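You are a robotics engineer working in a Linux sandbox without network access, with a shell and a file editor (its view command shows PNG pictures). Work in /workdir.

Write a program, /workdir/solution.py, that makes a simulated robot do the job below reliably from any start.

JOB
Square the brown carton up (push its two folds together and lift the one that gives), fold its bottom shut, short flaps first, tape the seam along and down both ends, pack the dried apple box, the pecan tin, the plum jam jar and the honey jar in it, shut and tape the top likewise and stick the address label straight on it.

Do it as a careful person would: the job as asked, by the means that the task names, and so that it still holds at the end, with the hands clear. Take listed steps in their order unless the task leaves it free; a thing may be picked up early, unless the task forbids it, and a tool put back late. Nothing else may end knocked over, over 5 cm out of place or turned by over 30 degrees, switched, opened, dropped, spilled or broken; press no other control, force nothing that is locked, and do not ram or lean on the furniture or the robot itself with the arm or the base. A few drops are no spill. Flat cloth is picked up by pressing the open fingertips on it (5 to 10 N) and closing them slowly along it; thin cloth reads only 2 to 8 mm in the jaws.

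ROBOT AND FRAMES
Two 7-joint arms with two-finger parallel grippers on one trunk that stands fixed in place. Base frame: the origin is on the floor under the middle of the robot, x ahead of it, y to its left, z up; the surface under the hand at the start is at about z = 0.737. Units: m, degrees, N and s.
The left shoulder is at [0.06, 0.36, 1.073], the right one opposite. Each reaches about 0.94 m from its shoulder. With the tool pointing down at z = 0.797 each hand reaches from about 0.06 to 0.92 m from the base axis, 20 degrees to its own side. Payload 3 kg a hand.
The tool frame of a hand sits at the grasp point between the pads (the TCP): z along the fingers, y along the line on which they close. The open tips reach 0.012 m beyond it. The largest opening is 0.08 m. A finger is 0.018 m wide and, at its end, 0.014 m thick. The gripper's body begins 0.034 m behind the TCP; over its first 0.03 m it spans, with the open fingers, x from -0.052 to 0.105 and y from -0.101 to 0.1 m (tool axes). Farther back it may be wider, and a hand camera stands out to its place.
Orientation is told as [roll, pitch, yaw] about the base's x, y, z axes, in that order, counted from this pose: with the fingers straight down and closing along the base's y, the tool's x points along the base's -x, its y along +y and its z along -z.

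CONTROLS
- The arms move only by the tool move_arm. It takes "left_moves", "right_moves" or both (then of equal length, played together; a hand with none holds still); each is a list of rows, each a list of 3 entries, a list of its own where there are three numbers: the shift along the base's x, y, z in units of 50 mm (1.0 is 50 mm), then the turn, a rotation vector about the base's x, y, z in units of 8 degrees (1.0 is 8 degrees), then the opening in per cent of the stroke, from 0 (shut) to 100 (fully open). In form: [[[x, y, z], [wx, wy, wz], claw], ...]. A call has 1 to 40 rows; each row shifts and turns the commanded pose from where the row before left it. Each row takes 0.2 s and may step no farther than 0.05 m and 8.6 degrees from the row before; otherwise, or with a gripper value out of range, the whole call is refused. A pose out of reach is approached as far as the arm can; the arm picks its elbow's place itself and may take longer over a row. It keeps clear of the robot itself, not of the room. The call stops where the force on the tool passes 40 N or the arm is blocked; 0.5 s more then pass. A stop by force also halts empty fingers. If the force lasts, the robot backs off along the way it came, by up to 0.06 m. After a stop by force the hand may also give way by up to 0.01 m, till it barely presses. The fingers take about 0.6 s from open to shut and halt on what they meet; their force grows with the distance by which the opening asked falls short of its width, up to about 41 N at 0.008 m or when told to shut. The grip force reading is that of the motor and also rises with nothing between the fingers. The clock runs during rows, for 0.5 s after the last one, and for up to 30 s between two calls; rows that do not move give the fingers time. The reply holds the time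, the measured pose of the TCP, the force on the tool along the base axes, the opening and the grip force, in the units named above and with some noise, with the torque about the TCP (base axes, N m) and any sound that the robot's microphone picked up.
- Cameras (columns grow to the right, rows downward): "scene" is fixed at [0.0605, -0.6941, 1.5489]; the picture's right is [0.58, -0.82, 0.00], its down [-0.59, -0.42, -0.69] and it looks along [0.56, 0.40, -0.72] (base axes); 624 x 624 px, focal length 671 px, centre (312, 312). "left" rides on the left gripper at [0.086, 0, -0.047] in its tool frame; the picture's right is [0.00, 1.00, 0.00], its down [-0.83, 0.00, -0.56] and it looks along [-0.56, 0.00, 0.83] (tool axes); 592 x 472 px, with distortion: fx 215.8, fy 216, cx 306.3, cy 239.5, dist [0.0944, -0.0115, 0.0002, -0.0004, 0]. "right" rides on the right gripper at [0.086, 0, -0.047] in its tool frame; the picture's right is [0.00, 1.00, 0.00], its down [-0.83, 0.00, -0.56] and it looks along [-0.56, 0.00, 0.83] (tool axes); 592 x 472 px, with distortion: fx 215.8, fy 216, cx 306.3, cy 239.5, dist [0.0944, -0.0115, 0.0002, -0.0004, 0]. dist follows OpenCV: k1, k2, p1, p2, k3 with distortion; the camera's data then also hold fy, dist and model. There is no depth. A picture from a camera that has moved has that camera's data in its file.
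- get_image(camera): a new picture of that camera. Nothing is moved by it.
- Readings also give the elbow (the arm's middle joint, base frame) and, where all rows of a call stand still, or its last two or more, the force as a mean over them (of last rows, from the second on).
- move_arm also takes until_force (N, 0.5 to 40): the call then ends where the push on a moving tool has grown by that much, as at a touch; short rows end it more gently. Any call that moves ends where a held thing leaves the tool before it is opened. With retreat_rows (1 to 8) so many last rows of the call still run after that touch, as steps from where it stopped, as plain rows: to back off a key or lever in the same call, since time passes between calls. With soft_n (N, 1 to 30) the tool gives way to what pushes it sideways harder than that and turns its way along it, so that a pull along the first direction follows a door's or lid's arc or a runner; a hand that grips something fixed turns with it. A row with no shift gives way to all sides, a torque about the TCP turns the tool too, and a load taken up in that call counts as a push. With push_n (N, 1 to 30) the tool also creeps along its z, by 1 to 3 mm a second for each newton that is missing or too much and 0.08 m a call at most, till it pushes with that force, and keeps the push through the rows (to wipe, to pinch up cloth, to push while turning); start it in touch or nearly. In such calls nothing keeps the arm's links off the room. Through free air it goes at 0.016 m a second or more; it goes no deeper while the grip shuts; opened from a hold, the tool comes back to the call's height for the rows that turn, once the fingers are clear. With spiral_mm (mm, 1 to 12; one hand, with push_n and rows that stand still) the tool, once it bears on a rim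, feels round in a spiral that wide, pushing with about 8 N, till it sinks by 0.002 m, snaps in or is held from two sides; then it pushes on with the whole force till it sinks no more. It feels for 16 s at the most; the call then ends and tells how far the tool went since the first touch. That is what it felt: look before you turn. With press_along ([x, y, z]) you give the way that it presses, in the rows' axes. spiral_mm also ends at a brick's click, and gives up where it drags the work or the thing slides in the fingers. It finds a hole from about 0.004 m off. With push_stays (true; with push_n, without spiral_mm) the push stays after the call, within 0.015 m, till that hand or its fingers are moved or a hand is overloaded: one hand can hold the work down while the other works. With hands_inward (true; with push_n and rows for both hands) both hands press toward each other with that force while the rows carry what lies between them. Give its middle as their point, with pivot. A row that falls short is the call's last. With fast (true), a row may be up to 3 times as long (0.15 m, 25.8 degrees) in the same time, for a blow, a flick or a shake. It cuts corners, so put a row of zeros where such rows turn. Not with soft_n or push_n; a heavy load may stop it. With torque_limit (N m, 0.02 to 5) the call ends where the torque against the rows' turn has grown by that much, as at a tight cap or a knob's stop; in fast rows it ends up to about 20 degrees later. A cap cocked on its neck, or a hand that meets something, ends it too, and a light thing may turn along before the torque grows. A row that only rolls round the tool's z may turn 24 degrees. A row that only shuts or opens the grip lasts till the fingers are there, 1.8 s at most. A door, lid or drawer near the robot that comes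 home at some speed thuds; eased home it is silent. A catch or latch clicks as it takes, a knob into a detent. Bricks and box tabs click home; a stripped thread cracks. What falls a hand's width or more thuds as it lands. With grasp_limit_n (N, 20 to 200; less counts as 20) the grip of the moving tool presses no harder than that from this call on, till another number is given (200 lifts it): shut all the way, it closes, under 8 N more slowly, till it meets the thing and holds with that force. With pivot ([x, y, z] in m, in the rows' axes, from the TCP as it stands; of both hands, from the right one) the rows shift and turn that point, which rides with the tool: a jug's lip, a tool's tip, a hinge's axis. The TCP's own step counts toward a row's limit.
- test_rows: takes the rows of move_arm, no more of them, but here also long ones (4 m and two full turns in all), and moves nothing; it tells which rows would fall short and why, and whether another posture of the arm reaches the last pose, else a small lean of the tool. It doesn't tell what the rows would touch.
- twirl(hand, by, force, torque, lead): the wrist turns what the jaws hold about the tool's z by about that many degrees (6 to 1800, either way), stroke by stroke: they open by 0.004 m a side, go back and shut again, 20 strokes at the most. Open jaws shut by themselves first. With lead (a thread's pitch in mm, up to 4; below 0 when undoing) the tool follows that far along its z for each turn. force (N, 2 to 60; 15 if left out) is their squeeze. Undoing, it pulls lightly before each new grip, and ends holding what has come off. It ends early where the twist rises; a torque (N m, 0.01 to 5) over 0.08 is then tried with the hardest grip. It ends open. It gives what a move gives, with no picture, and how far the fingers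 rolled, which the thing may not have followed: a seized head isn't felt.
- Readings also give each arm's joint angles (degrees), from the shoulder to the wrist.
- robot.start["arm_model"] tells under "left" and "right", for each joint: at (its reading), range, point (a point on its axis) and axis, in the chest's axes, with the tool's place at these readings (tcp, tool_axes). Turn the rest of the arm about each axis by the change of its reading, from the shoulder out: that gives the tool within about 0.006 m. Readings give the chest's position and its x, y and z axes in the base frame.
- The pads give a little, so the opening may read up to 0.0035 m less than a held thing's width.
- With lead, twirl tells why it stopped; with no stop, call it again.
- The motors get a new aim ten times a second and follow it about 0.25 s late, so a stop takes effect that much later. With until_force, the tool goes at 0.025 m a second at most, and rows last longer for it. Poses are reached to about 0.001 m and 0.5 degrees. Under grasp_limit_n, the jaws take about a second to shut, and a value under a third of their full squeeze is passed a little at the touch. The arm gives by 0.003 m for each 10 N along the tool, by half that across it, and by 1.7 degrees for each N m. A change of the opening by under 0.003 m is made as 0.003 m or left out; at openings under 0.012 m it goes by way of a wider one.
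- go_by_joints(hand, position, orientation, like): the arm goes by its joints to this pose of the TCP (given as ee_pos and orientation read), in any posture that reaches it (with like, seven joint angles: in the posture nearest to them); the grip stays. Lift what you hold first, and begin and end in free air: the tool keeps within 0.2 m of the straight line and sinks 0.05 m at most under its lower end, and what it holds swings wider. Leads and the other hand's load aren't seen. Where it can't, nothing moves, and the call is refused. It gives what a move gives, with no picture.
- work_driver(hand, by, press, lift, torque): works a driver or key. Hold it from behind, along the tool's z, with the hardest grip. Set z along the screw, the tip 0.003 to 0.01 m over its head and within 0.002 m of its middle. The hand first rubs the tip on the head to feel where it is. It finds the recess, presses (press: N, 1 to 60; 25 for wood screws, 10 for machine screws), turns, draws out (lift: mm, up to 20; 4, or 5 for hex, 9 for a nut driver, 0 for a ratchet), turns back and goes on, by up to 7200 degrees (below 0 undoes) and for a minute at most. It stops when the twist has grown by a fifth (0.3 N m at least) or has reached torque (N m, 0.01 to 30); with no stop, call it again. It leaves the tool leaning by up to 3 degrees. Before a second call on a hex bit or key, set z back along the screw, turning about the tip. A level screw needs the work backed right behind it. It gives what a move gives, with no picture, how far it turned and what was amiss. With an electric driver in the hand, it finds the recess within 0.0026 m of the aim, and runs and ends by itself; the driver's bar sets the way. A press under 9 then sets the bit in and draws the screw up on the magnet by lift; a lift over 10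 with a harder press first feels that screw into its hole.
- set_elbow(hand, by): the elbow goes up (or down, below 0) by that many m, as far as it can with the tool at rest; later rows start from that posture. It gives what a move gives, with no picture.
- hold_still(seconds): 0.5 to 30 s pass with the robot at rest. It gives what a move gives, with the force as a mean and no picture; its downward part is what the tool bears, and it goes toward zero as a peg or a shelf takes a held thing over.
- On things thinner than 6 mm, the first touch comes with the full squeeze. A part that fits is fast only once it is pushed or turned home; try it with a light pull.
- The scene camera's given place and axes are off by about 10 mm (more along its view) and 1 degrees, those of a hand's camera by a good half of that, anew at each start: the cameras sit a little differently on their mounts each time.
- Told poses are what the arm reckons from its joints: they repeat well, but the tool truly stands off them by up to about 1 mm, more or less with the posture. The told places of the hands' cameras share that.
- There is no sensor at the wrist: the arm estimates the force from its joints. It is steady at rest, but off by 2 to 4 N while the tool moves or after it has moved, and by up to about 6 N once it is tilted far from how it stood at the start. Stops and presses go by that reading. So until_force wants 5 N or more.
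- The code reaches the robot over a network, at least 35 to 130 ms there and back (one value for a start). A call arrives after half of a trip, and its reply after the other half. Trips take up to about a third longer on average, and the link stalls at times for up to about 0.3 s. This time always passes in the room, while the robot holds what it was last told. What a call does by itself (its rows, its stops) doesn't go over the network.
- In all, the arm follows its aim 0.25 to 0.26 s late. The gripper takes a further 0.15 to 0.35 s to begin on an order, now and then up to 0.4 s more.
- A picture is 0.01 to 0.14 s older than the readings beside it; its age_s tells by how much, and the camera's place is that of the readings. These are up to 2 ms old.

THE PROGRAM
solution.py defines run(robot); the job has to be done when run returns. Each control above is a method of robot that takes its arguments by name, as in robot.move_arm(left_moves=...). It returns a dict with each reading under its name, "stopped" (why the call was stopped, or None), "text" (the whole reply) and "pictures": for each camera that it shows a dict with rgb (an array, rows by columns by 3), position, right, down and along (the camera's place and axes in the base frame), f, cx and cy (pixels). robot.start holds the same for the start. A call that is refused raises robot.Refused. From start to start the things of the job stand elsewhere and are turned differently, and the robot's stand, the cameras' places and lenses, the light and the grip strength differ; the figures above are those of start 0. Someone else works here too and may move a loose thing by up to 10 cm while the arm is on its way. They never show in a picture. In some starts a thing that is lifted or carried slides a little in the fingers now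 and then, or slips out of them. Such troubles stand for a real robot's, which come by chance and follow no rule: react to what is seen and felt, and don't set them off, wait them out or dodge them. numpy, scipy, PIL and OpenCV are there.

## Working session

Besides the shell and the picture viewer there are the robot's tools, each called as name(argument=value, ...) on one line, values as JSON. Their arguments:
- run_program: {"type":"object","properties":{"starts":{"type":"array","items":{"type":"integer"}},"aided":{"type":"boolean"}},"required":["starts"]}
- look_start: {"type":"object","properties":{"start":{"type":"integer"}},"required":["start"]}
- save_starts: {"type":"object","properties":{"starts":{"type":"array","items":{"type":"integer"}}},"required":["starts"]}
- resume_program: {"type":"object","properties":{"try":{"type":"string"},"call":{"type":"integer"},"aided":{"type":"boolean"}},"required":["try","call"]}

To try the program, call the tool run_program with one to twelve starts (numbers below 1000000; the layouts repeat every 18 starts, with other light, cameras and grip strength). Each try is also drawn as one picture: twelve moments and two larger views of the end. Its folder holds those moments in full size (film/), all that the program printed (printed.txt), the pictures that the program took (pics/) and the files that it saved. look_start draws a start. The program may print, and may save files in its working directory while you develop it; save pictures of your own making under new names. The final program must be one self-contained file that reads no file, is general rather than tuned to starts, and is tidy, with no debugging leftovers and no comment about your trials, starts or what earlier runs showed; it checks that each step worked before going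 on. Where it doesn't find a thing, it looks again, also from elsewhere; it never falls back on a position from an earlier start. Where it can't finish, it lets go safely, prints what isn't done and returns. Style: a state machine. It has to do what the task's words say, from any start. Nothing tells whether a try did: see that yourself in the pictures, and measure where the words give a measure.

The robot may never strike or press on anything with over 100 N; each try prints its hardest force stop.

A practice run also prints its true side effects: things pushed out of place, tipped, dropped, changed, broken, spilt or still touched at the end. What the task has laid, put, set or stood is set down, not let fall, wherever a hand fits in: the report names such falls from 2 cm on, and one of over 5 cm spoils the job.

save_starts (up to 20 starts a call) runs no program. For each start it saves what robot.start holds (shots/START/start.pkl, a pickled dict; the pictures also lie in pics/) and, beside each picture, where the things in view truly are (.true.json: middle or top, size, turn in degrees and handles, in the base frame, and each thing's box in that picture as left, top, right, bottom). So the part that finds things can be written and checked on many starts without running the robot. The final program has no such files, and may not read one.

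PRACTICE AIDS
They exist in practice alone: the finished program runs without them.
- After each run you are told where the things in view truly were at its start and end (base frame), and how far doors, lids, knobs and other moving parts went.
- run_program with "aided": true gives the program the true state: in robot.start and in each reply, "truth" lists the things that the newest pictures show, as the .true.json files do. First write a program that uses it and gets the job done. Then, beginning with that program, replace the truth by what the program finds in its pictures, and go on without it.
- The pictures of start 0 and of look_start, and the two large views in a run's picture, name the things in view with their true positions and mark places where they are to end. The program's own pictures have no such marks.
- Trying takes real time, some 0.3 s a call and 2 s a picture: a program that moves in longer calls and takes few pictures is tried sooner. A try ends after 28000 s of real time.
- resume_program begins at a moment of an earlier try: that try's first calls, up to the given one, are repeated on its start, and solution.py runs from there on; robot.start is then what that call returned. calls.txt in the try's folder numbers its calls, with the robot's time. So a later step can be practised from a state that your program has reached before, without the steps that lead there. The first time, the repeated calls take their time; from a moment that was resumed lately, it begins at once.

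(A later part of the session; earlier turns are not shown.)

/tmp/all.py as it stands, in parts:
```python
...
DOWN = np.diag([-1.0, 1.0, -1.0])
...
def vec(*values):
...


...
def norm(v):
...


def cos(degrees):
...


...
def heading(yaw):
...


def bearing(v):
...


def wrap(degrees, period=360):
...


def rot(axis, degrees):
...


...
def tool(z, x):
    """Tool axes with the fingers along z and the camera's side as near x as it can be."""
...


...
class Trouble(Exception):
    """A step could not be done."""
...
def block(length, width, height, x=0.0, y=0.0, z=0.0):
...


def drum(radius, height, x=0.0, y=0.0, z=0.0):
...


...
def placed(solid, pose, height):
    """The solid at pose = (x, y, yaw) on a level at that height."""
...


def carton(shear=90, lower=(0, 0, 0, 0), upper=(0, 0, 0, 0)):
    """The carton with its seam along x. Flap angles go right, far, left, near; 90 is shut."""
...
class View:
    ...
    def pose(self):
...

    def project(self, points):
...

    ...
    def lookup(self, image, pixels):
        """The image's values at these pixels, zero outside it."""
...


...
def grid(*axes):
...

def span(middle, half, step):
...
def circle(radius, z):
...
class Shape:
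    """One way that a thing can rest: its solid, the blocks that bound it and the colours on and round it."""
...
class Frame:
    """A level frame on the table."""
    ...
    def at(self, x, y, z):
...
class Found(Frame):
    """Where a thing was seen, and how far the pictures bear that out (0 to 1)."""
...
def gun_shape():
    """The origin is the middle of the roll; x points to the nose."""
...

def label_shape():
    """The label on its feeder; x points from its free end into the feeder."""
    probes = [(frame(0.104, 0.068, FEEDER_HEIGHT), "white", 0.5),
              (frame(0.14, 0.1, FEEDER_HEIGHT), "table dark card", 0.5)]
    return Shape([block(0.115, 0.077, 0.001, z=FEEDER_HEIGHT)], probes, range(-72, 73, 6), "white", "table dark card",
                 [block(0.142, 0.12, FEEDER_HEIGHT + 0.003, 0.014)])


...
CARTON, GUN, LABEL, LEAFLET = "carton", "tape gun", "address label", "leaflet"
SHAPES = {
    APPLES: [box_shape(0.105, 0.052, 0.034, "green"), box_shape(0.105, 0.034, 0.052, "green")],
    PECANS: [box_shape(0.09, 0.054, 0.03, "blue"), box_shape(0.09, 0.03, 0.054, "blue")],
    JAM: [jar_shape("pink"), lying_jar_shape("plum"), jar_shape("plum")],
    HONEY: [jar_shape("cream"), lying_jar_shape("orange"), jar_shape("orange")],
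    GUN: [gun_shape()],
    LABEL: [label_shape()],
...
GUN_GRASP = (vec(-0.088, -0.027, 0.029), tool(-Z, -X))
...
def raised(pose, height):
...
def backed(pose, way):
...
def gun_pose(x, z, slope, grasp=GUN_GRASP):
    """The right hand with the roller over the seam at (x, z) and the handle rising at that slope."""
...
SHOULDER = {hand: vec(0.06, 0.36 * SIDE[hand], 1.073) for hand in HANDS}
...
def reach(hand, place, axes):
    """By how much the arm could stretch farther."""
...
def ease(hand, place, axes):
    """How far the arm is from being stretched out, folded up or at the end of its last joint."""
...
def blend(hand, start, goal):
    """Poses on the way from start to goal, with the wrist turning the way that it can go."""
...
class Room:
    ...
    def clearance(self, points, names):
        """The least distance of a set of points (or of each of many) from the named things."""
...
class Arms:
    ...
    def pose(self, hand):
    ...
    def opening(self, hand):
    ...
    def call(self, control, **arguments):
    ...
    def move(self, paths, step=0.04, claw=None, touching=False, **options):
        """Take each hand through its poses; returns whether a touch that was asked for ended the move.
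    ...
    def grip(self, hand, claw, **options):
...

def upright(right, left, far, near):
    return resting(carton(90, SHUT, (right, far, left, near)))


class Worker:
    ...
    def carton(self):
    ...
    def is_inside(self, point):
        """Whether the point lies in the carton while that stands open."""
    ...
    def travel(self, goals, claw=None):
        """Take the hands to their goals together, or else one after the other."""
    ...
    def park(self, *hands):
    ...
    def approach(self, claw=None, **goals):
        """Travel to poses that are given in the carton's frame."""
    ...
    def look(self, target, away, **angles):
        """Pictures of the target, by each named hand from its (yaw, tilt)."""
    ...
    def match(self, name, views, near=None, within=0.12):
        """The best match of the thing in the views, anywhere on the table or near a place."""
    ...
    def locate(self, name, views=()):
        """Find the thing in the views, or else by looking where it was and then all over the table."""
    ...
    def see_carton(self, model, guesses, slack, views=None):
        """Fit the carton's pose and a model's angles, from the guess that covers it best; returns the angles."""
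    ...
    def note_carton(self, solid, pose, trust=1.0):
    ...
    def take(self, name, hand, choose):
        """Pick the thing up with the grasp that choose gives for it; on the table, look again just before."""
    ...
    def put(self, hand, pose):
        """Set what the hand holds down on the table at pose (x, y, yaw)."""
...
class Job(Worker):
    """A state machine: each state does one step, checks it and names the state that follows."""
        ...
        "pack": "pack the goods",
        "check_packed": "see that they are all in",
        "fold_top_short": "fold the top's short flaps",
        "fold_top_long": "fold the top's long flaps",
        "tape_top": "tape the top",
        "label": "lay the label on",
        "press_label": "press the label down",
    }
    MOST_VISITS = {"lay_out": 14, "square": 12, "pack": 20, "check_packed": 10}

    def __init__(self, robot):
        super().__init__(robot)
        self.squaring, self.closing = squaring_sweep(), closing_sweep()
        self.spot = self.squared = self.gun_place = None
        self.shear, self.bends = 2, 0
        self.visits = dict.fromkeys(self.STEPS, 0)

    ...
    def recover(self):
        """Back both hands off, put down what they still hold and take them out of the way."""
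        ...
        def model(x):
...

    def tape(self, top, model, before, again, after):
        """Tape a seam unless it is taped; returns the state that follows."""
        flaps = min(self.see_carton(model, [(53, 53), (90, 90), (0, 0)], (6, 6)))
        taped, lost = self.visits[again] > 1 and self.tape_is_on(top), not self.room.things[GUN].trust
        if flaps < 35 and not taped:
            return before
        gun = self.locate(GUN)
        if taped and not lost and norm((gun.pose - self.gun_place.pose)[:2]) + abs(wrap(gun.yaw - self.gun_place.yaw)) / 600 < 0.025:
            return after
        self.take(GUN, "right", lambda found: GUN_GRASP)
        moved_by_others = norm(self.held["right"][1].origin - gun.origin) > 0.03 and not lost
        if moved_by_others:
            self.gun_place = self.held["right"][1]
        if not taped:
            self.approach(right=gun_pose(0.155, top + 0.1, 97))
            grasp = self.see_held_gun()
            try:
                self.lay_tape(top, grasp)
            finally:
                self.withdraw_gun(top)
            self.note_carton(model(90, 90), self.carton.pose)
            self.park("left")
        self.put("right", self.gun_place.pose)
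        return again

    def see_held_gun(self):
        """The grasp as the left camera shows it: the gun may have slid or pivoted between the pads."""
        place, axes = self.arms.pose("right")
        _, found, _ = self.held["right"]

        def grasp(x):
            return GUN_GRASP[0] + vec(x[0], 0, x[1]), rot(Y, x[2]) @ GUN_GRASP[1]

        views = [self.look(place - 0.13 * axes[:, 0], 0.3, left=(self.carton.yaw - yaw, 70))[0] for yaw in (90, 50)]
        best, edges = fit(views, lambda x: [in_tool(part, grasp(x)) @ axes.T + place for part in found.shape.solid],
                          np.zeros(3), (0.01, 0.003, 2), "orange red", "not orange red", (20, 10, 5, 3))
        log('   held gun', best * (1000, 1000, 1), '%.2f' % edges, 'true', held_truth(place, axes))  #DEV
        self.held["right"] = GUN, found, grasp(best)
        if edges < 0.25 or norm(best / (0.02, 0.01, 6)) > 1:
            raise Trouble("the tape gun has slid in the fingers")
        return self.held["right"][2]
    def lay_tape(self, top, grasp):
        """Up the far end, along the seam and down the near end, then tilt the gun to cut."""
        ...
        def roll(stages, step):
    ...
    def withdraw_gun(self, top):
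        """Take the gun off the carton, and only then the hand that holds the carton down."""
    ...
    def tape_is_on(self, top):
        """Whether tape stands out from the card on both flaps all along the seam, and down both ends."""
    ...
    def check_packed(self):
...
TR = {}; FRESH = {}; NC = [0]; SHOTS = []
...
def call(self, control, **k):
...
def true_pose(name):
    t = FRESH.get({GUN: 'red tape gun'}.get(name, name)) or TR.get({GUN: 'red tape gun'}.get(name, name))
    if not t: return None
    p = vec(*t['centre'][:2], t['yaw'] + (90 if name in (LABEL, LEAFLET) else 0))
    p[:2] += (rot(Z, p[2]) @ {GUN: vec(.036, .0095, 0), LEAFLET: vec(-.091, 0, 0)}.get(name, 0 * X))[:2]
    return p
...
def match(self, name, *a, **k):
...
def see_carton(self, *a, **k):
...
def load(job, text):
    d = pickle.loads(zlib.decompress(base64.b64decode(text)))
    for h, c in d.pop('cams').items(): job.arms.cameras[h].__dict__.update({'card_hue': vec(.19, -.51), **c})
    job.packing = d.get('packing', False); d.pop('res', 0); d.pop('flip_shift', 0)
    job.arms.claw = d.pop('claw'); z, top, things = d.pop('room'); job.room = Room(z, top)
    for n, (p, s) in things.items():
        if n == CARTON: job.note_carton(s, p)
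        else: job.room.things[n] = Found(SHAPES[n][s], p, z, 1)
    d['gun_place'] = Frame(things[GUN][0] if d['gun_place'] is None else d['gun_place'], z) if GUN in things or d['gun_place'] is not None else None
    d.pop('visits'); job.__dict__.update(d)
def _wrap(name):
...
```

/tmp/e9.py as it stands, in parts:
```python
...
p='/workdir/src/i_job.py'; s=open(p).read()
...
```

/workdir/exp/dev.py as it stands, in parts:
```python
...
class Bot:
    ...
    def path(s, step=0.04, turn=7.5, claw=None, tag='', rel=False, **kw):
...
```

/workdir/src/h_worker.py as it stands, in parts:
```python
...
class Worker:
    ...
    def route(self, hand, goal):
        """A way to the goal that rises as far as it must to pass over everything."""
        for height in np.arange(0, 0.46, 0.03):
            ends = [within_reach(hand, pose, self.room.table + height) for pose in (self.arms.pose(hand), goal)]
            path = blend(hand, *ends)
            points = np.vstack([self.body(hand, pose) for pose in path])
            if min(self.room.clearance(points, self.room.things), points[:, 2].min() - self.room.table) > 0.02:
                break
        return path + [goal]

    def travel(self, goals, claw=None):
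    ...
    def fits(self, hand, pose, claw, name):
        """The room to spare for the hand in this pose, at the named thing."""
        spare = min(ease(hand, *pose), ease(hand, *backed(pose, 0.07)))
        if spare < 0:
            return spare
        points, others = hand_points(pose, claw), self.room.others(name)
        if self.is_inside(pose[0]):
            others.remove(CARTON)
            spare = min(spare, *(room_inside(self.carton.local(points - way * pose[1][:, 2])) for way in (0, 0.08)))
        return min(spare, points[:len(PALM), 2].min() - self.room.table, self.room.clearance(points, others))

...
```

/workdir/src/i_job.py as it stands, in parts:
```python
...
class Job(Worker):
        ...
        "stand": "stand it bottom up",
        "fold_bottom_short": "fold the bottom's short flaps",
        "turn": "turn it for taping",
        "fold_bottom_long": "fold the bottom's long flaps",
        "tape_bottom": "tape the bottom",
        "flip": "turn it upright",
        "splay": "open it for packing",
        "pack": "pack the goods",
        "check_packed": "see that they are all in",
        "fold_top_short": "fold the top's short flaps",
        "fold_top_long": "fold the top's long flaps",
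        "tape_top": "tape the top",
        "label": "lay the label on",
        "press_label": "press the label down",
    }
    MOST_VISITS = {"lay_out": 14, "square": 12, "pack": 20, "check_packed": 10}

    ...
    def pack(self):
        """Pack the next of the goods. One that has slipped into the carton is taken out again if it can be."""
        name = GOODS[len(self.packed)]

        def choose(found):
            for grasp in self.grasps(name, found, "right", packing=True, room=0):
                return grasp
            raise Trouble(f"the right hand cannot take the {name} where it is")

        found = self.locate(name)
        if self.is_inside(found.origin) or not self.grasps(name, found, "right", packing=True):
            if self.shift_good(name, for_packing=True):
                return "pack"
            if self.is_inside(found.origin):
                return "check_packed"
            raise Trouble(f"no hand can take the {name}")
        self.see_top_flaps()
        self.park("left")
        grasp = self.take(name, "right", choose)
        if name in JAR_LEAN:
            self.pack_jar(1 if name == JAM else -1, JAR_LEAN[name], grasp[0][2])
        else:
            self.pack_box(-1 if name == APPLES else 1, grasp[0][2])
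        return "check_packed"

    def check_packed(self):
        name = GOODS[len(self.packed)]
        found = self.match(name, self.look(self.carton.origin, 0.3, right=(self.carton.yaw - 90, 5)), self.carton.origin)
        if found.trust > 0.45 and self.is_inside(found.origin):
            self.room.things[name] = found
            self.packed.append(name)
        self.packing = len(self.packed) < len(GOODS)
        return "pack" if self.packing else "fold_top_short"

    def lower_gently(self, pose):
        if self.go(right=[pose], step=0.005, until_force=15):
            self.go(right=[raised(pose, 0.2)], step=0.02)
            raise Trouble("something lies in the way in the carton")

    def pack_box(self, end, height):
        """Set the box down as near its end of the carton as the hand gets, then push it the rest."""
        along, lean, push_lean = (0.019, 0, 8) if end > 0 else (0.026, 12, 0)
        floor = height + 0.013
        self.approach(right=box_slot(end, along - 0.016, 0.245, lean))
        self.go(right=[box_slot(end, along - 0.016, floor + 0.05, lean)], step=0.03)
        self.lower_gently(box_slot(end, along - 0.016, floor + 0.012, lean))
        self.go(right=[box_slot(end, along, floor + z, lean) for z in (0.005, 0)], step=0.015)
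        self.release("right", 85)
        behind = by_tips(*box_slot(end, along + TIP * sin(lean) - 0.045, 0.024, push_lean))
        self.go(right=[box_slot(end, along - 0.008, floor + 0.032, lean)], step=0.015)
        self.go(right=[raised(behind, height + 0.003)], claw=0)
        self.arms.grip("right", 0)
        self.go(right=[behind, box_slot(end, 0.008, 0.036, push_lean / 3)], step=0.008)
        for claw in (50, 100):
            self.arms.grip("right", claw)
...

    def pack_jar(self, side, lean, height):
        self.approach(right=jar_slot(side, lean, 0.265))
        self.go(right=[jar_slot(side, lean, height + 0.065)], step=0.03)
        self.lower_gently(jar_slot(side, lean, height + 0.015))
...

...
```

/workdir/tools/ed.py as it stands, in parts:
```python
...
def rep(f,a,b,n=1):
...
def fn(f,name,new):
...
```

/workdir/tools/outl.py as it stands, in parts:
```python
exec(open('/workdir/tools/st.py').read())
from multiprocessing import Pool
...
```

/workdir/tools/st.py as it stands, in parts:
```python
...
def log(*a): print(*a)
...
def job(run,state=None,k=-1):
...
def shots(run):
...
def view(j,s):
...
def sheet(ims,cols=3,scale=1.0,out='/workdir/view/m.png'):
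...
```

View /workdir/view/m.png

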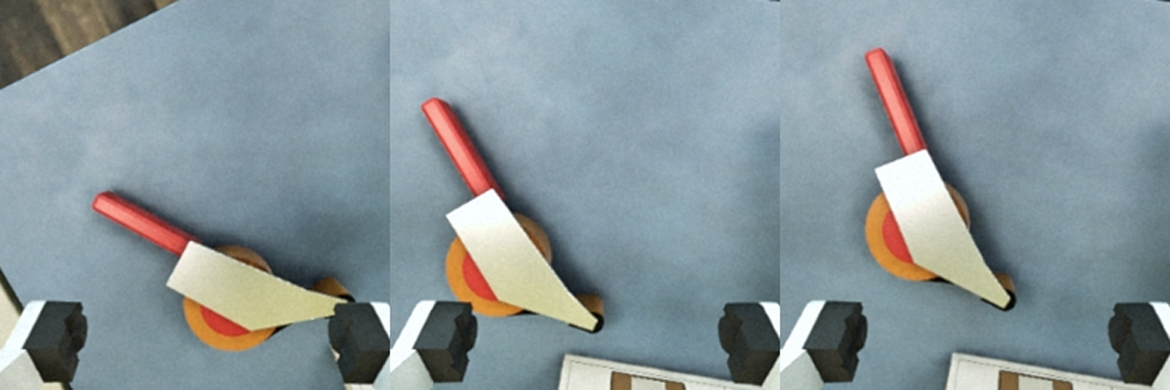

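```bash
cd /workdir && for n in "dried apple" pecan plum honey; do echo -n "$n: "; for d in runs/07[123]_*; do grep -A4 '^== check_packed' $d/log.txt | grep -m1 "see $n" | sed -E 's/.*trust 0.([0-9]+).*/\1/'; done | sort -n | tr '\n' ' '; echo; done
cat > /tmp/e.py <<'E'
exec(open('/workdir/tools/ed.py').read())
rep('h','''        if spare < 0:
            return spare
''','''        if spare < 0:
            return spare - 0.1
''')
rep('h','''"""A way to the goal that rises as far as it must to pass over everything."""''','''"""A way to the goal that rises as far as it must to pass over everything, and comes down slowly."""''')
rep('h','''        return path + [goal]
''','''        descent = np.linspace(path[-1][0], goal[0], 2 + int(norm(goal[0] - path[-1][0]) / 0.016))
        return path + [(place, goal[1]) for place in descent[1:]]
''')
rep('i','floor + 0.05, lean)], step=0.03)','floor + 0.05, lean)], step=0.016)')
rep('i','height + 0.065)], step=0.03)','height + 0.065)], step=0.016)')
rep('i','''            if self.is_inside(found.origin):
                return "check_packed"
''','''            if self.is_inside(found.origin):
                return self.count_packed(name)
''')
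fn('i','check_packed','''    def check_packed(self):
        name = GOODS[len(self.packed)]
        for along, away in ((0, 0.3), (0.06, 0.36), (-0.06, 0.36)):
            views = self.look(self.carton.at(along, 0, 0), away, right=(self.carton.yaw - 90, 5))
            found = self.match(name, views, self.carton.origin)
            if found.trust > 0.45 and self.is_inside(found.origin):
                self.room.things[name] = found
                return self.count_packed(name)
        return "pack"

    def count_packed(self, name):
        self.packed.append(name)
        self.packing = len(self.packed) < len(GOODS)
        return "pack" if self.packing else "fold_top_short"
''')
E
python3 /tmp/e.py; grep -n "GUN_GRASP =\|^ROLLER" src/*.py; grep -n "^def gun_pose" -A8 src/e_poses.py | cut -d- -f2-; grep -n "^def tool" -A5 src/*.py | cut -d- -f3-;  grep -n "^def resting" -A5 src/*.py | cut -d- -f3-
```

```text
dried apple: 43 50 51 55 60 60 61 63 63 64 66 67 67 68 68 70 70 71 72 74 
pecan: 69 69 71 72 73 74 74 76 76 76 77 78 78 79 79 80 80 81 82 82 
plum:    see plum jam jar 0.602,-0.225,0.051 trust 1.00 shape0 err 1,-0 0.0  60 60 64 84 85 86 91 91 91 92 93 93 95 96 96 97 97 99 99 
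honey: 78 83 83 84 84 85 85 85 85 85 85 85 86 86 87 87 87 87 87 90 
src/e_poses.py:12:GUN_GRASP = (vec(-0.088, -0.027, 0.029), tool(-Z, -X))
src/e_poses.py:13:ROLLER, ROLLER_RADIUS = vec(0.1055, -0.06, 0.029), 0.012
126:def gun_pose(x, z, slope, grasp=GUN_GRASP):
    """The right hand with the roller over the seam at (x, z) and the handle rising at that slope."""
    ahead = vec(cos(slope), 0, -sin(slope))
    gun = np.array([ahead, np.cross(-Y, ahead), -Y]).T
    return vec(x, 0, z) + gun @ (grasp[0] - ROLLER), gun @ grasp[1]


def rolling(x, z, facing, slope, grasp=GUN_GRASP):
    """The roller on the point (x, z) of a face, aimed deep enough to press it with about 7 N."""
src/a_base.py:68:def tool(z, x):
    """Tool axes with the fingers along z and the camera's side as near x as it can be."""
    z = unit(z)
    x = unit(x - z * (z @ x))
    return np.array([x, np.cross(z, x), z]).T

src/b_shapes.py:24:def resting(solid, axes=np.eye(3)):
    """The solid turned by axes and shifted so that it rests on z = 0."""
    solid = [part @ axes.T for part in solid]
    lowest = min(part[..., 2].min() for part in solid)
    return [part - Z * lowest for part in solid]
```

```bash
cd /workdir && cat > /tmp/t.py <<'E'
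exec(open('/workdir/tools/st.py').read())
r='073_start1033'; j=job(r,'tape_bottom',1); S=shots(r); ims=[]
for n in (190,192,267):
    v=view(j,S[n]); t=TR['red tape gun']; p=vec(*t['centre'][:2],t['yaw']); p[:2]+=(rot(Z,p[2])@vec(.036,-.0095,0))[:2]
    xs,ys=np.arange(-.22,.16,.001),np.arange(.1,-.1,-.001)
    P=placed([grid(xs,ys,[.057])],p,j.room.table)[0]; im=np.ascontiguousarray(v.lookup(v.rgb,v.project(P)).reshape(len(xs),len(ys),3).swapaxes(0,1).clip(0,255).astype(np.uint8))
    im[::50]=0; im[:,20::50]=0; im[100]=im[:,220]=(0,255,0); ims.append(im)
sheet(ims,3,1.1)
E
python3 /tmp/t.py
```

```text
(no output)
```

View /workdir/view/m.png

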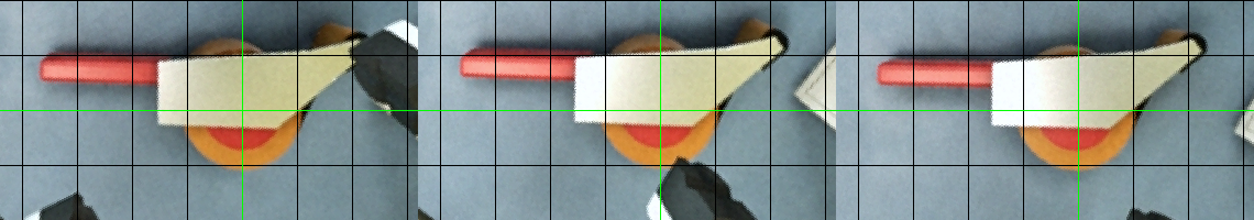

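```bash
cd /workdir && cat > /tmp/e.py <<'E'
exec(open('/workdir/tools/ed.py').read())
rep('d','''def label_shape():''','''def overturned_gun_shape():
    """The tape gun with its side plate up, which hides half of the roll."""
    handle = block(0.127, 0.021, 0.027, -0.1255, 0.027, 0.01)
    rim = circle(0.045, 0.052)
    probes = [(rim, "not table", 0.15), (rim, "orange", 0.05), (rim[rim[:, 1] < -0.02], "orange", 0.26),
              (grid(span(-0.135, 0.04, 0.01), [0.027], [0.033]), "red", 0.3),
              (grid(span(-0.01, 0.05, 0.025), (0.005, 0.03), [0.057]), "not orange red", 0.26)]
    bounds = [drum(0.058, 0.062), handle, block(0.08, 0.06, 0.07, 0.08, 0.045)]
    solid = [drum(0.054, 0.049, z=0.004), handle, block(0.11, 0.058, 0.002, -0.022, 0.016, 0.054)]
    return Shape(solid, probes, range(0, 360, 4), "not table", bounds=bounds)


def label_shape():''')
rep('d','GUN: [gun_shape()],','GUN: [gun_shape(), overturned_gun_shape()],')
rep('h','''def upright(right, left''','''def is_tipped(name, found):
    return found.shape is not SHAPES[name][0]


def gun_grasp(found):
    return (vec(-0.094, 0.027, 0.027), GUN_GRASP[1]) if is_tipped(GUN, found) else GUN_GRASP


def upright(right, left''')
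fn('i','tape','''    def tape(self, top, model, before, again, after):
        """Tape a seam unless it is taped, and lay the gun back as it lay; returns the state that follows."""
        flaps = min(self.see_carton(model, [(53, 53), (90, 90), (0, 0)], (6, 6)))
        taped, lost = self.visits[again] > 1 and self.tape_is_on(top), not self.room.things[GUN].trust
        if flaps < 35 and not taped:
            return before
        gun, place = self.locate(GUN), self.gun_place
        astray = norm((gun.pose - place.pose)[:2]) + abs(wrap(gun.yaw - place.yaw)) / 600 > 0.025
        if taped and not (lost or astray or is_tipped(GUN, gun)):
            return after
        self.take(GUN, "right", gun_grasp)
        _, taken, _ = self.held["right"]
        moved_by_others = norm(taken.origin - gun.origin) > 0.03 and not (lost or astray)
        if moved_by_others:
            self.gun_place = taken
        if is_tipped(GUN, taken):
            self.turn_gun_over()
        elif not taped:
            self.approach(right=gun_pose(0.155, top + 0.1, 97))
            grasp = self.see_held_gun()
            try:
                self.lay_tape(top, grasp)
            finally:
                self.withdraw_gun(top)
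            self.note_carton(model(90, 90), self.carton.pose)
        self.park("left")
        self.put("right", self.gun_place.pose)
        return again

    def turn_gun_over(self):
        """Hold the gun nose down; the left hand takes the handle's end, turns it round and hands it back."""
        def level(place):
            return place, tool(heading(bearing(place - SHOULDER["right"]) + 55), Z)

        def hand_over(giver, taker, pose):
            arms.move({taker: [pose]}, 0.008)
            arms.grip(taker, 0)
            if abs(arms.opening(taker) - 0.022) > 0.005:
                raise Trouble(f"the {taker} hand has missed the tape gun's handle")
            arms.grip(giver, 70)
            arms.move({giver: [backed(arms.pose(giver), 0.05 if giver == "left" else 0.11)]}, 0.02)

        arms, room = self.arms, self.room
        places = [place for place in room.places(0.02, 0.09) + Z * (room.table + 0.38)
                  if min(ease("right", *level(place)), reach("left", place + 0.14 * Z, DOWN)) > 0.02]
        place, axes = level(max(places, key=lambda p: room.clearance(p[None] - 0.3 * Z, room.things)))
        before, after = ((place + 0.086 * Z, tool(-Z, side * axes[:, 2])) for side in (1, -1))
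        self.travel({"right": (place, axes)})
        self.travel({"left": raised(before, 0.05)}, claw=70)
        hand_over("right", "left", before)
        arms.move({"left": blend("left", before, after)})
        hand_over("left", "right", (place - 0.006 * Z, axes))
        self.held["right"] = GUN, self.gun_place, GUN_GRASP
''')
rep('i','"square": 12, "pack": 20, "check_packed": 10}','"square": 12, "tape_bottom": 8, "pack": 20, "check_packed": 10, "tape_top": 8}')
rep('z',"d['gun_place'] = Frame(things[GUN][0] if d['gun_place'] is None else d['gun_place'], z) if","d['gun_place'] = Found(SHAPES[GUN][0], things[GUN][0] if d['gun_place'] is None else d['gun_place'], z, 1) if")
rep('z',"{GUN: vec(.036, .0095, 0)","{GUN: vec(.036, .0095 * cos(t['tilt']), 0)")
E
python3 /tmp/e.py; cat > /tmp/t.py <<'E'
exec(open('/workdir/tools/st.py').read())
r='073_start1033'; j=job(r,'tape_bottom',1); S=shots(r)
for n in (168,170,190,192,215,217,240,242,265,267):
    v=view(j,S[n]); print(n,end=''); j.match(GUN,[v])
E
python3 /tmp/t.py
cat > exp/gundrop.py <<'E'

def lay_out(self):
    A = self.arms; T = self.room.table; rng = np.random.default_rng(int(1e5 * T) + self.visits['lay_out'])
    self.locate(GUN)
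    self.take(GUN, "right", gun_grasp)
    f = self.held["right"][1]
    if is_tipped(GUN, f):
        self.turn_gun_over(); self.park("left"); self.put("right", self.gun_place.pose); return "lay_out"
    if norm((f.pose - self.gun_place.pose)[:2]) > .02:
        self.put("right", self.gun_place.pose); return "lay_out"
    if self.visits['lay_out'] > 11: self.put("right", self.gun_place.pose); raise SystemExit
    h = rng.uniform(.06, .25); p = A.pose("right")
    A.move({"right": [raised(p, h)]})
    A.claw["right"] = 45
    A.call("move_arm", right_moves=[[[0, 0, .5], [0, 0, 0], 45]] * 4)
    log('SLIP h %.2f' % (h + .06)); A.aim["right"] = A.pose("right"); self.recover()
    return "lay_out"
Job.lay_out = lay_out; _wrap('lay_out')
E
tools/build.sh dev MAXT=3 +exp/gundrop.py
```

```text
168   see tape gun 0.666,-0.520,23.427 trust 0.72 shape0 err -0,1 0.4 
170   see tape gun 0.664,-0.521,22.908 trust 0.80 shape0 err -2,0 -0.1 
190   see tape gun 0.712,-0.595,38.701 trust 0.77 shape1 err 2,-1 -1.3 
192   see tape gun 0.709,-0.595,38.664 trust 0.56 shape1 err -1,-1 -1.3 
215   see tape gun 0.696,-0.587,36.532 trust 0.76 shape1 err 2,-2 -0.5 
217   see tape gun 0.695,-0.586,36.238 trust 0.68 shape1 err 1,-2 -0.8 
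240   see tape gun 0.681,-0.577,33.952 trust 0.74 shape1 err 2,-2 -1.0 
242   see tape gun 0.679,-0.577,33.391 trust 0.65 shape1 err -0,-1 -1.6 
265   see tape gun 0.665,-0.564,31.245 trust 0.82 shape1 err 0,3 -0.8 
267   see tape gun 0.664,-0.567,31.031 trust 0.66 shape1 err -0,-3 -1.0 
```

run_program(starts=[1033,1023,1022], aided=true)

```text
start 1033: the program ran to its end; ended at 207 s after 107 calls; force stops 0; side effects: none; picture: runs/074_start1033/film.png
truly, at the start (base frame, m): brown carton middle [0.65, -0.17, 0.75], turned -122.0 degrees; dried apple box middle [0.461, 0.055, 0.765], turned -97.0 degrees; brown carton inside top [0.612, -0.146, 0.837], turned -122.0 degrees; pecan tin middle [0.513, 0.206, 0.763], turned 119.0 degrees; plum jam jar middle [0.414, 0.244, 0.777], turned 98.0 degrees; honey jar middle [0.452, -0.094, 0.777], turned -88.0 degrees; address label middle [0.697, 0.105, 0.823], turned -69.0 degrees; brown carton back wall middle [0.561, -0.314, 0.76], turned to 178.0 degrees (shut 90.0, open 0.0); brown carton back top flap middle [0.641, -0.364, 0.76], turned to 0.0 degrees (shut 90.0, open 0.0); brown carton right wall middle [0.542, -0.344, 0.753], turned to 2.0 degrees (shut 90.0, open 0.0); brown carton right top flap middle [0.619, -0.391, 0.753], turned to -0.0 degrees (shut 90.0, open 0.0); brown carton back bottom flap middle [0.481, -0.265, 0.76], turned to 0.0 degrees (shut 90.0, open 0.0); brown carton right bottom flap middle [0.466, -0.297, 0.753], turned to -0.0 degrees (shut 90.0, open 0.0); label feeder middle [0.722, 0.114, 0.786], turned -69.0 degrees; red tape gun middle [0.637, -0.544, 0.777], turned 23.0 degrees; brown carton front top flap middle [0.73, -0.219, 0.75], turned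 to 0.0 degrees (shut 90.0, open 0.0)
truly, at the end (base frame, m): brown carton middle [0.65, -0.17, 0.75], turned -122.0 degrees; dried apple box middle [0.461, 0.055, 0.765], turned -97.0 degrees; brown carton inside top [0.612, -0.146, 0.837], turned -122.0 degrees; pecan tin middle [0.513, 0.206, 0.763], turned 119.0 degrees; plum jam jar middle [0.414, 0.244, 0.777], turned 98.0 degrees; honey jar middle [0.452, -0.094, 0.777], turned -88.0 degrees; address label middle [0.697, 0.105, 0.823], turned -69.0 degrees; label feeder middle [0.722, 0.114, 0.786], turned -69.0 degrees; brown carton left bottom flap middle [0.592, -0.093, 0.757], turned to 0.0 degrees (shut 90.0, open 0.0); red tape gun middle [0.678, -0.689, 0.794], turned -3.0 degrees; brown carton front bottom flap middle [0.571, -0.12, 0.75], turned to 0.0 degrees (shut 90.0, open 0.0)
truly, parts that move: brown carton back wall turns from 90 (shut) to 0 (open) degrees: 178 at the start, 178 to 178 on the way, 178 at the end; brown carton back top flap turns from 90 (shut) to 0 (open) degrees: 0 at the start, 0 to 0 on the way, 0 at the end; brown carton right wall turns from 90 (shut) to 0 (open) degrees: 2 at the start, 2 to 2 on the way, 2 at the end; brown carton right top flap turns from 90 (shut) to 0 (open) degrees: -0 at the start, -0 to -0 on the way, -0 at the end; brown carton back bottom flap turns from 90 (shut) to 0 (open) degrees: 0 at the start, 0 to 0 on the way, 0 at the end; brown carton right bottom flap turns from 90 (shut) to 0 (open) degrees: -0 at the start, -0 to -0 on the way, -0 at the end; brown carton front top flap turns from 90 (shut) to 0 (open) degrees: 0 at the start, 0 to 0 on the way, 0 at the end; brown carton left bottom flap turns from 90 (shut) to 0 (open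) degrees: 0 at the start, 0 to 0 on the way, 0 at the end
Trying to make room for the carton: the tape gun is nowhere to be seen
Trying to make room for the carton: the tape gun is nowhere to be seen
Trying to make room for the carton: the tape gun is nowhere to be seen

start 1023: the program ran to its end; ended at 118 s after 61 calls; force stops 0; side effects: none; picture: runs/074_start1023/film.png
truly, at the start (base frame, m): brown carton middle [0.733, -0.28, 0.742], turned -114.0 degrees; dried apple box middle [0.571, 0.111, 0.757], turned -20.0 degrees; brown carton inside top [0.692, -0.261, 0.828], turned -114.0 degrees; pecan tin middle [0.714, 0.053, 0.755], turned -134.0 degrees; plum jam jar middle [0.881, -0.159, 0.768], turned -37.0 degrees; honey jar middle [0.576, -0.004, 0.768], turned -103.0 degrees; address label middle [0.837, 0.005, 0.815], turned -79.0 degrees; brown carton back bottom flap middle [0.577, -0.396, 0.752], turned to 0.0 degrees (shut 90.0, open 0.0); brown carton right bottom flap middle [0.566, -0.429, 0.745], turned to -0.0 degrees (shut 90.0, open 0.0); brown carton front bottom flap middle [0.647, -0.241, 0.742], turned to 0.0 degrees (shut 90.0, open 0.0); brown carton left bottom flap middle [0.665, -0.21, 0.749], turned to 0.0 degrees (shut 90.0, open 0.0); brown carton back wall middle [0.662, -0.434, 0.752], turned to 178.0 degrees (shut 90.0, open 0.0); brown carton right wall middle [0.648, -0.467, 0.745], turned to 2.0 degrees (shut 90.0, open 0.0); brown carton left wall middle [0.747, -0.248, 0.749], turned to 2.0 degrees (shut 90.0, open 0.0); brown carton back top flap middle [0.748, -0.473, 0.752], turned to 0.0 degrees (shut 90.0, open 0.0); label feeder middle [0.862, 0.01, 0.777], turned -79.0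 degrees
truly, at the end (base frame, m): dried apple box middle [0.571, 0.111, 0.757], turned -20.0 degrees; brown carton inside top [0.692, -0.261, 0.828], turned -114.0 degrees; pecan tin middle [0.714, 0.053, 0.755], turned -134.0 degrees; plum jam jar middle [0.881, -0.159, 0.768], turned -37.0 degrees; honey jar middle [0.576, -0.004, 0.768], turned -103.0 degrees; address label middle [0.837, 0.005, 0.815], turned -79.0 degrees; red tape gun middle [0.824, -0.713, 0.769], turned 36.0 degrees; brown carton right top flap middle [0.73, -0.503, 0.745], turned to -0.0 degrees (shut 90.0, open 0.0); brown carton back top flap middle [0.748, -0.473, 0.752], turned to 0.0 degrees (shut 90.0, open 0.0); brown carton right wall middle [0.648, -0.467, 0.745], turned to 2.0 degrees (shut 90.0, open 0.0); brown carton back wall middle [0.662, -0.434, 0.752], turned to 178.0 degrees (shut 90.0, open 0.0); brown carton right bottom flap middle [0.566, -0.429, 0.745], turned to -0.0 degrees (shut 90.0, open 0.0); brown carton back bottom flap middle [0.577, -0.396, 0.752], turned to 0.0 degrees (shut 90.0, open 0.0); brown carton front top flap middle [0.818, -0.318, 0.742], turned to 0.0 degrees (shut 90.0, open 0.0)
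truly, parts that move: brown carton back bottom flap turns from 90 (shut) to 0 (open) degrees: 0 at the start, 0 to 0 on the way, 0 at the end; brown carton right bottom flap turns from 90 (shut) to 0 (open) degrees: -0 at the start, -0 to -0 on the way, -0 at the end; brown carton front bottom flap turns from 90 (shut) to 0 (open) degrees: 0 at the start, 0 to 0 on the way, 0 at the end; brown carton left bottom flap turns from 90 (shut) to 0 (open) degrees: 0 at the start, 0 to 0 on the way, 0 at the end; brown carton back wall turns from 90 (shut) to 0 (open) degrees: 178 at the start, 178 to 178 on the way, 178 at the end; brown carton right wall turns from 90 (shut) to 0 (open) degrees: 2 at the start, 2 to 2 on the way, 2 at the end; brown carton left wall turns from 90 (shut) to 0 (open) degrees: 2 at the start, 2 to 2 on the way, 2 at the end; brown carton back top flap turns from 90 (shut) to 0 (open) degrees: 0 at the start, 0 to 0 on the way, 0 at the end
Trying to make room for the carton: the right hand did not get where it was sent
Trying to make room for the carton: the right hand did not get where it was sent
Backing off: the right hand did not get where it was sent
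Trying to make room for the carton: the right hand did not get where it was sent
Backing off: the right hand did not get where it was sent

start 1022: the program ran to its end; ended at 200 s after 103 calls; force stops 0; side effects: none; picture: runs/074_start1022/film.png
truly, at the start (base frame, m): brown carton middle [0.48, -0.347, 0.735], turned -83.0 degrees; dried apple box middle [0.462, 0.089, 0.751], turned -113.0 degrees; brown carton inside top [0.436, -0.353, 0.822], turned -83.0 degrees; pecan tin middle [0.577, -0.002, 0.749], turned 118.0 degrees; plum jam jar middle [0.489, -0.14, 0.762], turned -73.0 degrees; honey jar middle [0.435, -0.057, 0.762], turned -179.0 degrees; address label middle [0.701, -0.041, 0.809], turned -99.0 degrees; brown carton back wall middle [0.5, -0.516, 0.745], turned to 178.0 degrees (shut 90.0, open 0.0); brown carton back top flap middle [0.594, -0.504, 0.745], turned to 0.0 degrees (shut 90.0, open 0.0); brown carton back bottom flap middle [0.407, -0.527, 0.745], turned to 0.0 degrees (shut 90.0, open 0.0); brown carton right bottom flap middle [0.415, -0.562, 0.738], turned to -0.0 degrees (shut 90.0, open 0.0); brown carton left wall middle [0.476, -0.312, 0.742], turned to 2.0 degrees (shut 90.0, open 0.0); brown carton front top flap middle [0.573, -0.336, 0.735], turned to 0.0 degrees (shut 90.0, open 0.0); brown carton front bottom flap middle [0.387, -0.358, 0.735], turned to 0.0 degrees (shut 90.0, open 0.0); brown carton left top flap middle [0.565, -0.301, 0.742], turned to 0.0 degrees (shut 90.0, open 0.0); label feeder middle [0.727, -0.045, 0.771], turned -99.0 degrees
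truly, at the end (base frame, m): brown carton middle [0.48, -0.347, 0.735], turned -83.0 degrees; dried apple box middle [0.462, 0.089, 0.751], turned -113.0 degrees; brown carton inside top [0.436, -0.353, 0.822], turned -83.0 degrees; pecan tin middle [0.577, -0.002, 0.749], turned 118.0 degrees; plum jam jar middle [0.489, -0.14, 0.762], turned -73.0 degrees; honey jar middle [0.435, -0.057, 0.762], turned -179.0 degrees; address label middle [0.701, -0.041, 0.809], turned -99.0 degrees; brown carton right bottom flap middle [0.415, -0.562, 0.738], turned to -0.0 degrees (shut 90.0, open 0.0); brown carton back bottom flap middle [0.407, -0.527, 0.745], turned to 0.0 degrees (shut 90.0, open 0.0); brown carton back wall middle [0.5, -0.516, 0.745], turned to 178.0 degrees (shut 90.0, open 0.0); strainer hopper middle [0.721, 0.425, 0.77], turned -96.0 degrees; label feeder middle [0.727, -0.045, 0.771], turned -99.0 degrees; brown carton back top flap middle [0.594, -0.504, 0.745], turned to 0.0 degrees (shut 90.0, open 0.0)
truly, parts that move: brown carton back wall turns from 90 (shut) to 0 (open) degrees: 178 at the start, 178 to 178 on the way, 178 at the end; brown carton back top flap turns from 90 (shut) to 0 (open) degrees: 0 at the start, 0 to 0 on the way, 0 at the end; brown carton back bottom flap turns from 90 (shut) to 0 (open) degrees: 0 at the start, 0 to 0 on the way, 0 at the end; brown carton right bottom flap turns from 90 (shut) to 0 (open) degrees: -0 at the start, -0 to -0 on the way, -0 at the end; brown carton left wall turns from 90 (shut) to 0 (open) degrees: 2 at the start, 2 to 2 on the way, 2 at the end; brown carton front top flap turns from 90 (shut) to 0 (open) degrees: 0 at the start, 0 to 0 on the way, 0 at the end; brown carton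 front bottom flap turns from 90 (shut) to 0 (open) degrees: 0 at the start, 0 to 0 on the way, 0 at the end; brown carton left top flap turns from 90 (shut) to 0 (open) degrees: 0 at the start, 0 to 0 on the way, 0 at the end
Trying to make room for the carton: the tape gun is nowhere to be seen
Trying to make room for the carton: the tape gun is nowhere to be seen
Trying to make room for the carton: the tape gun is nowhere to be seen
```

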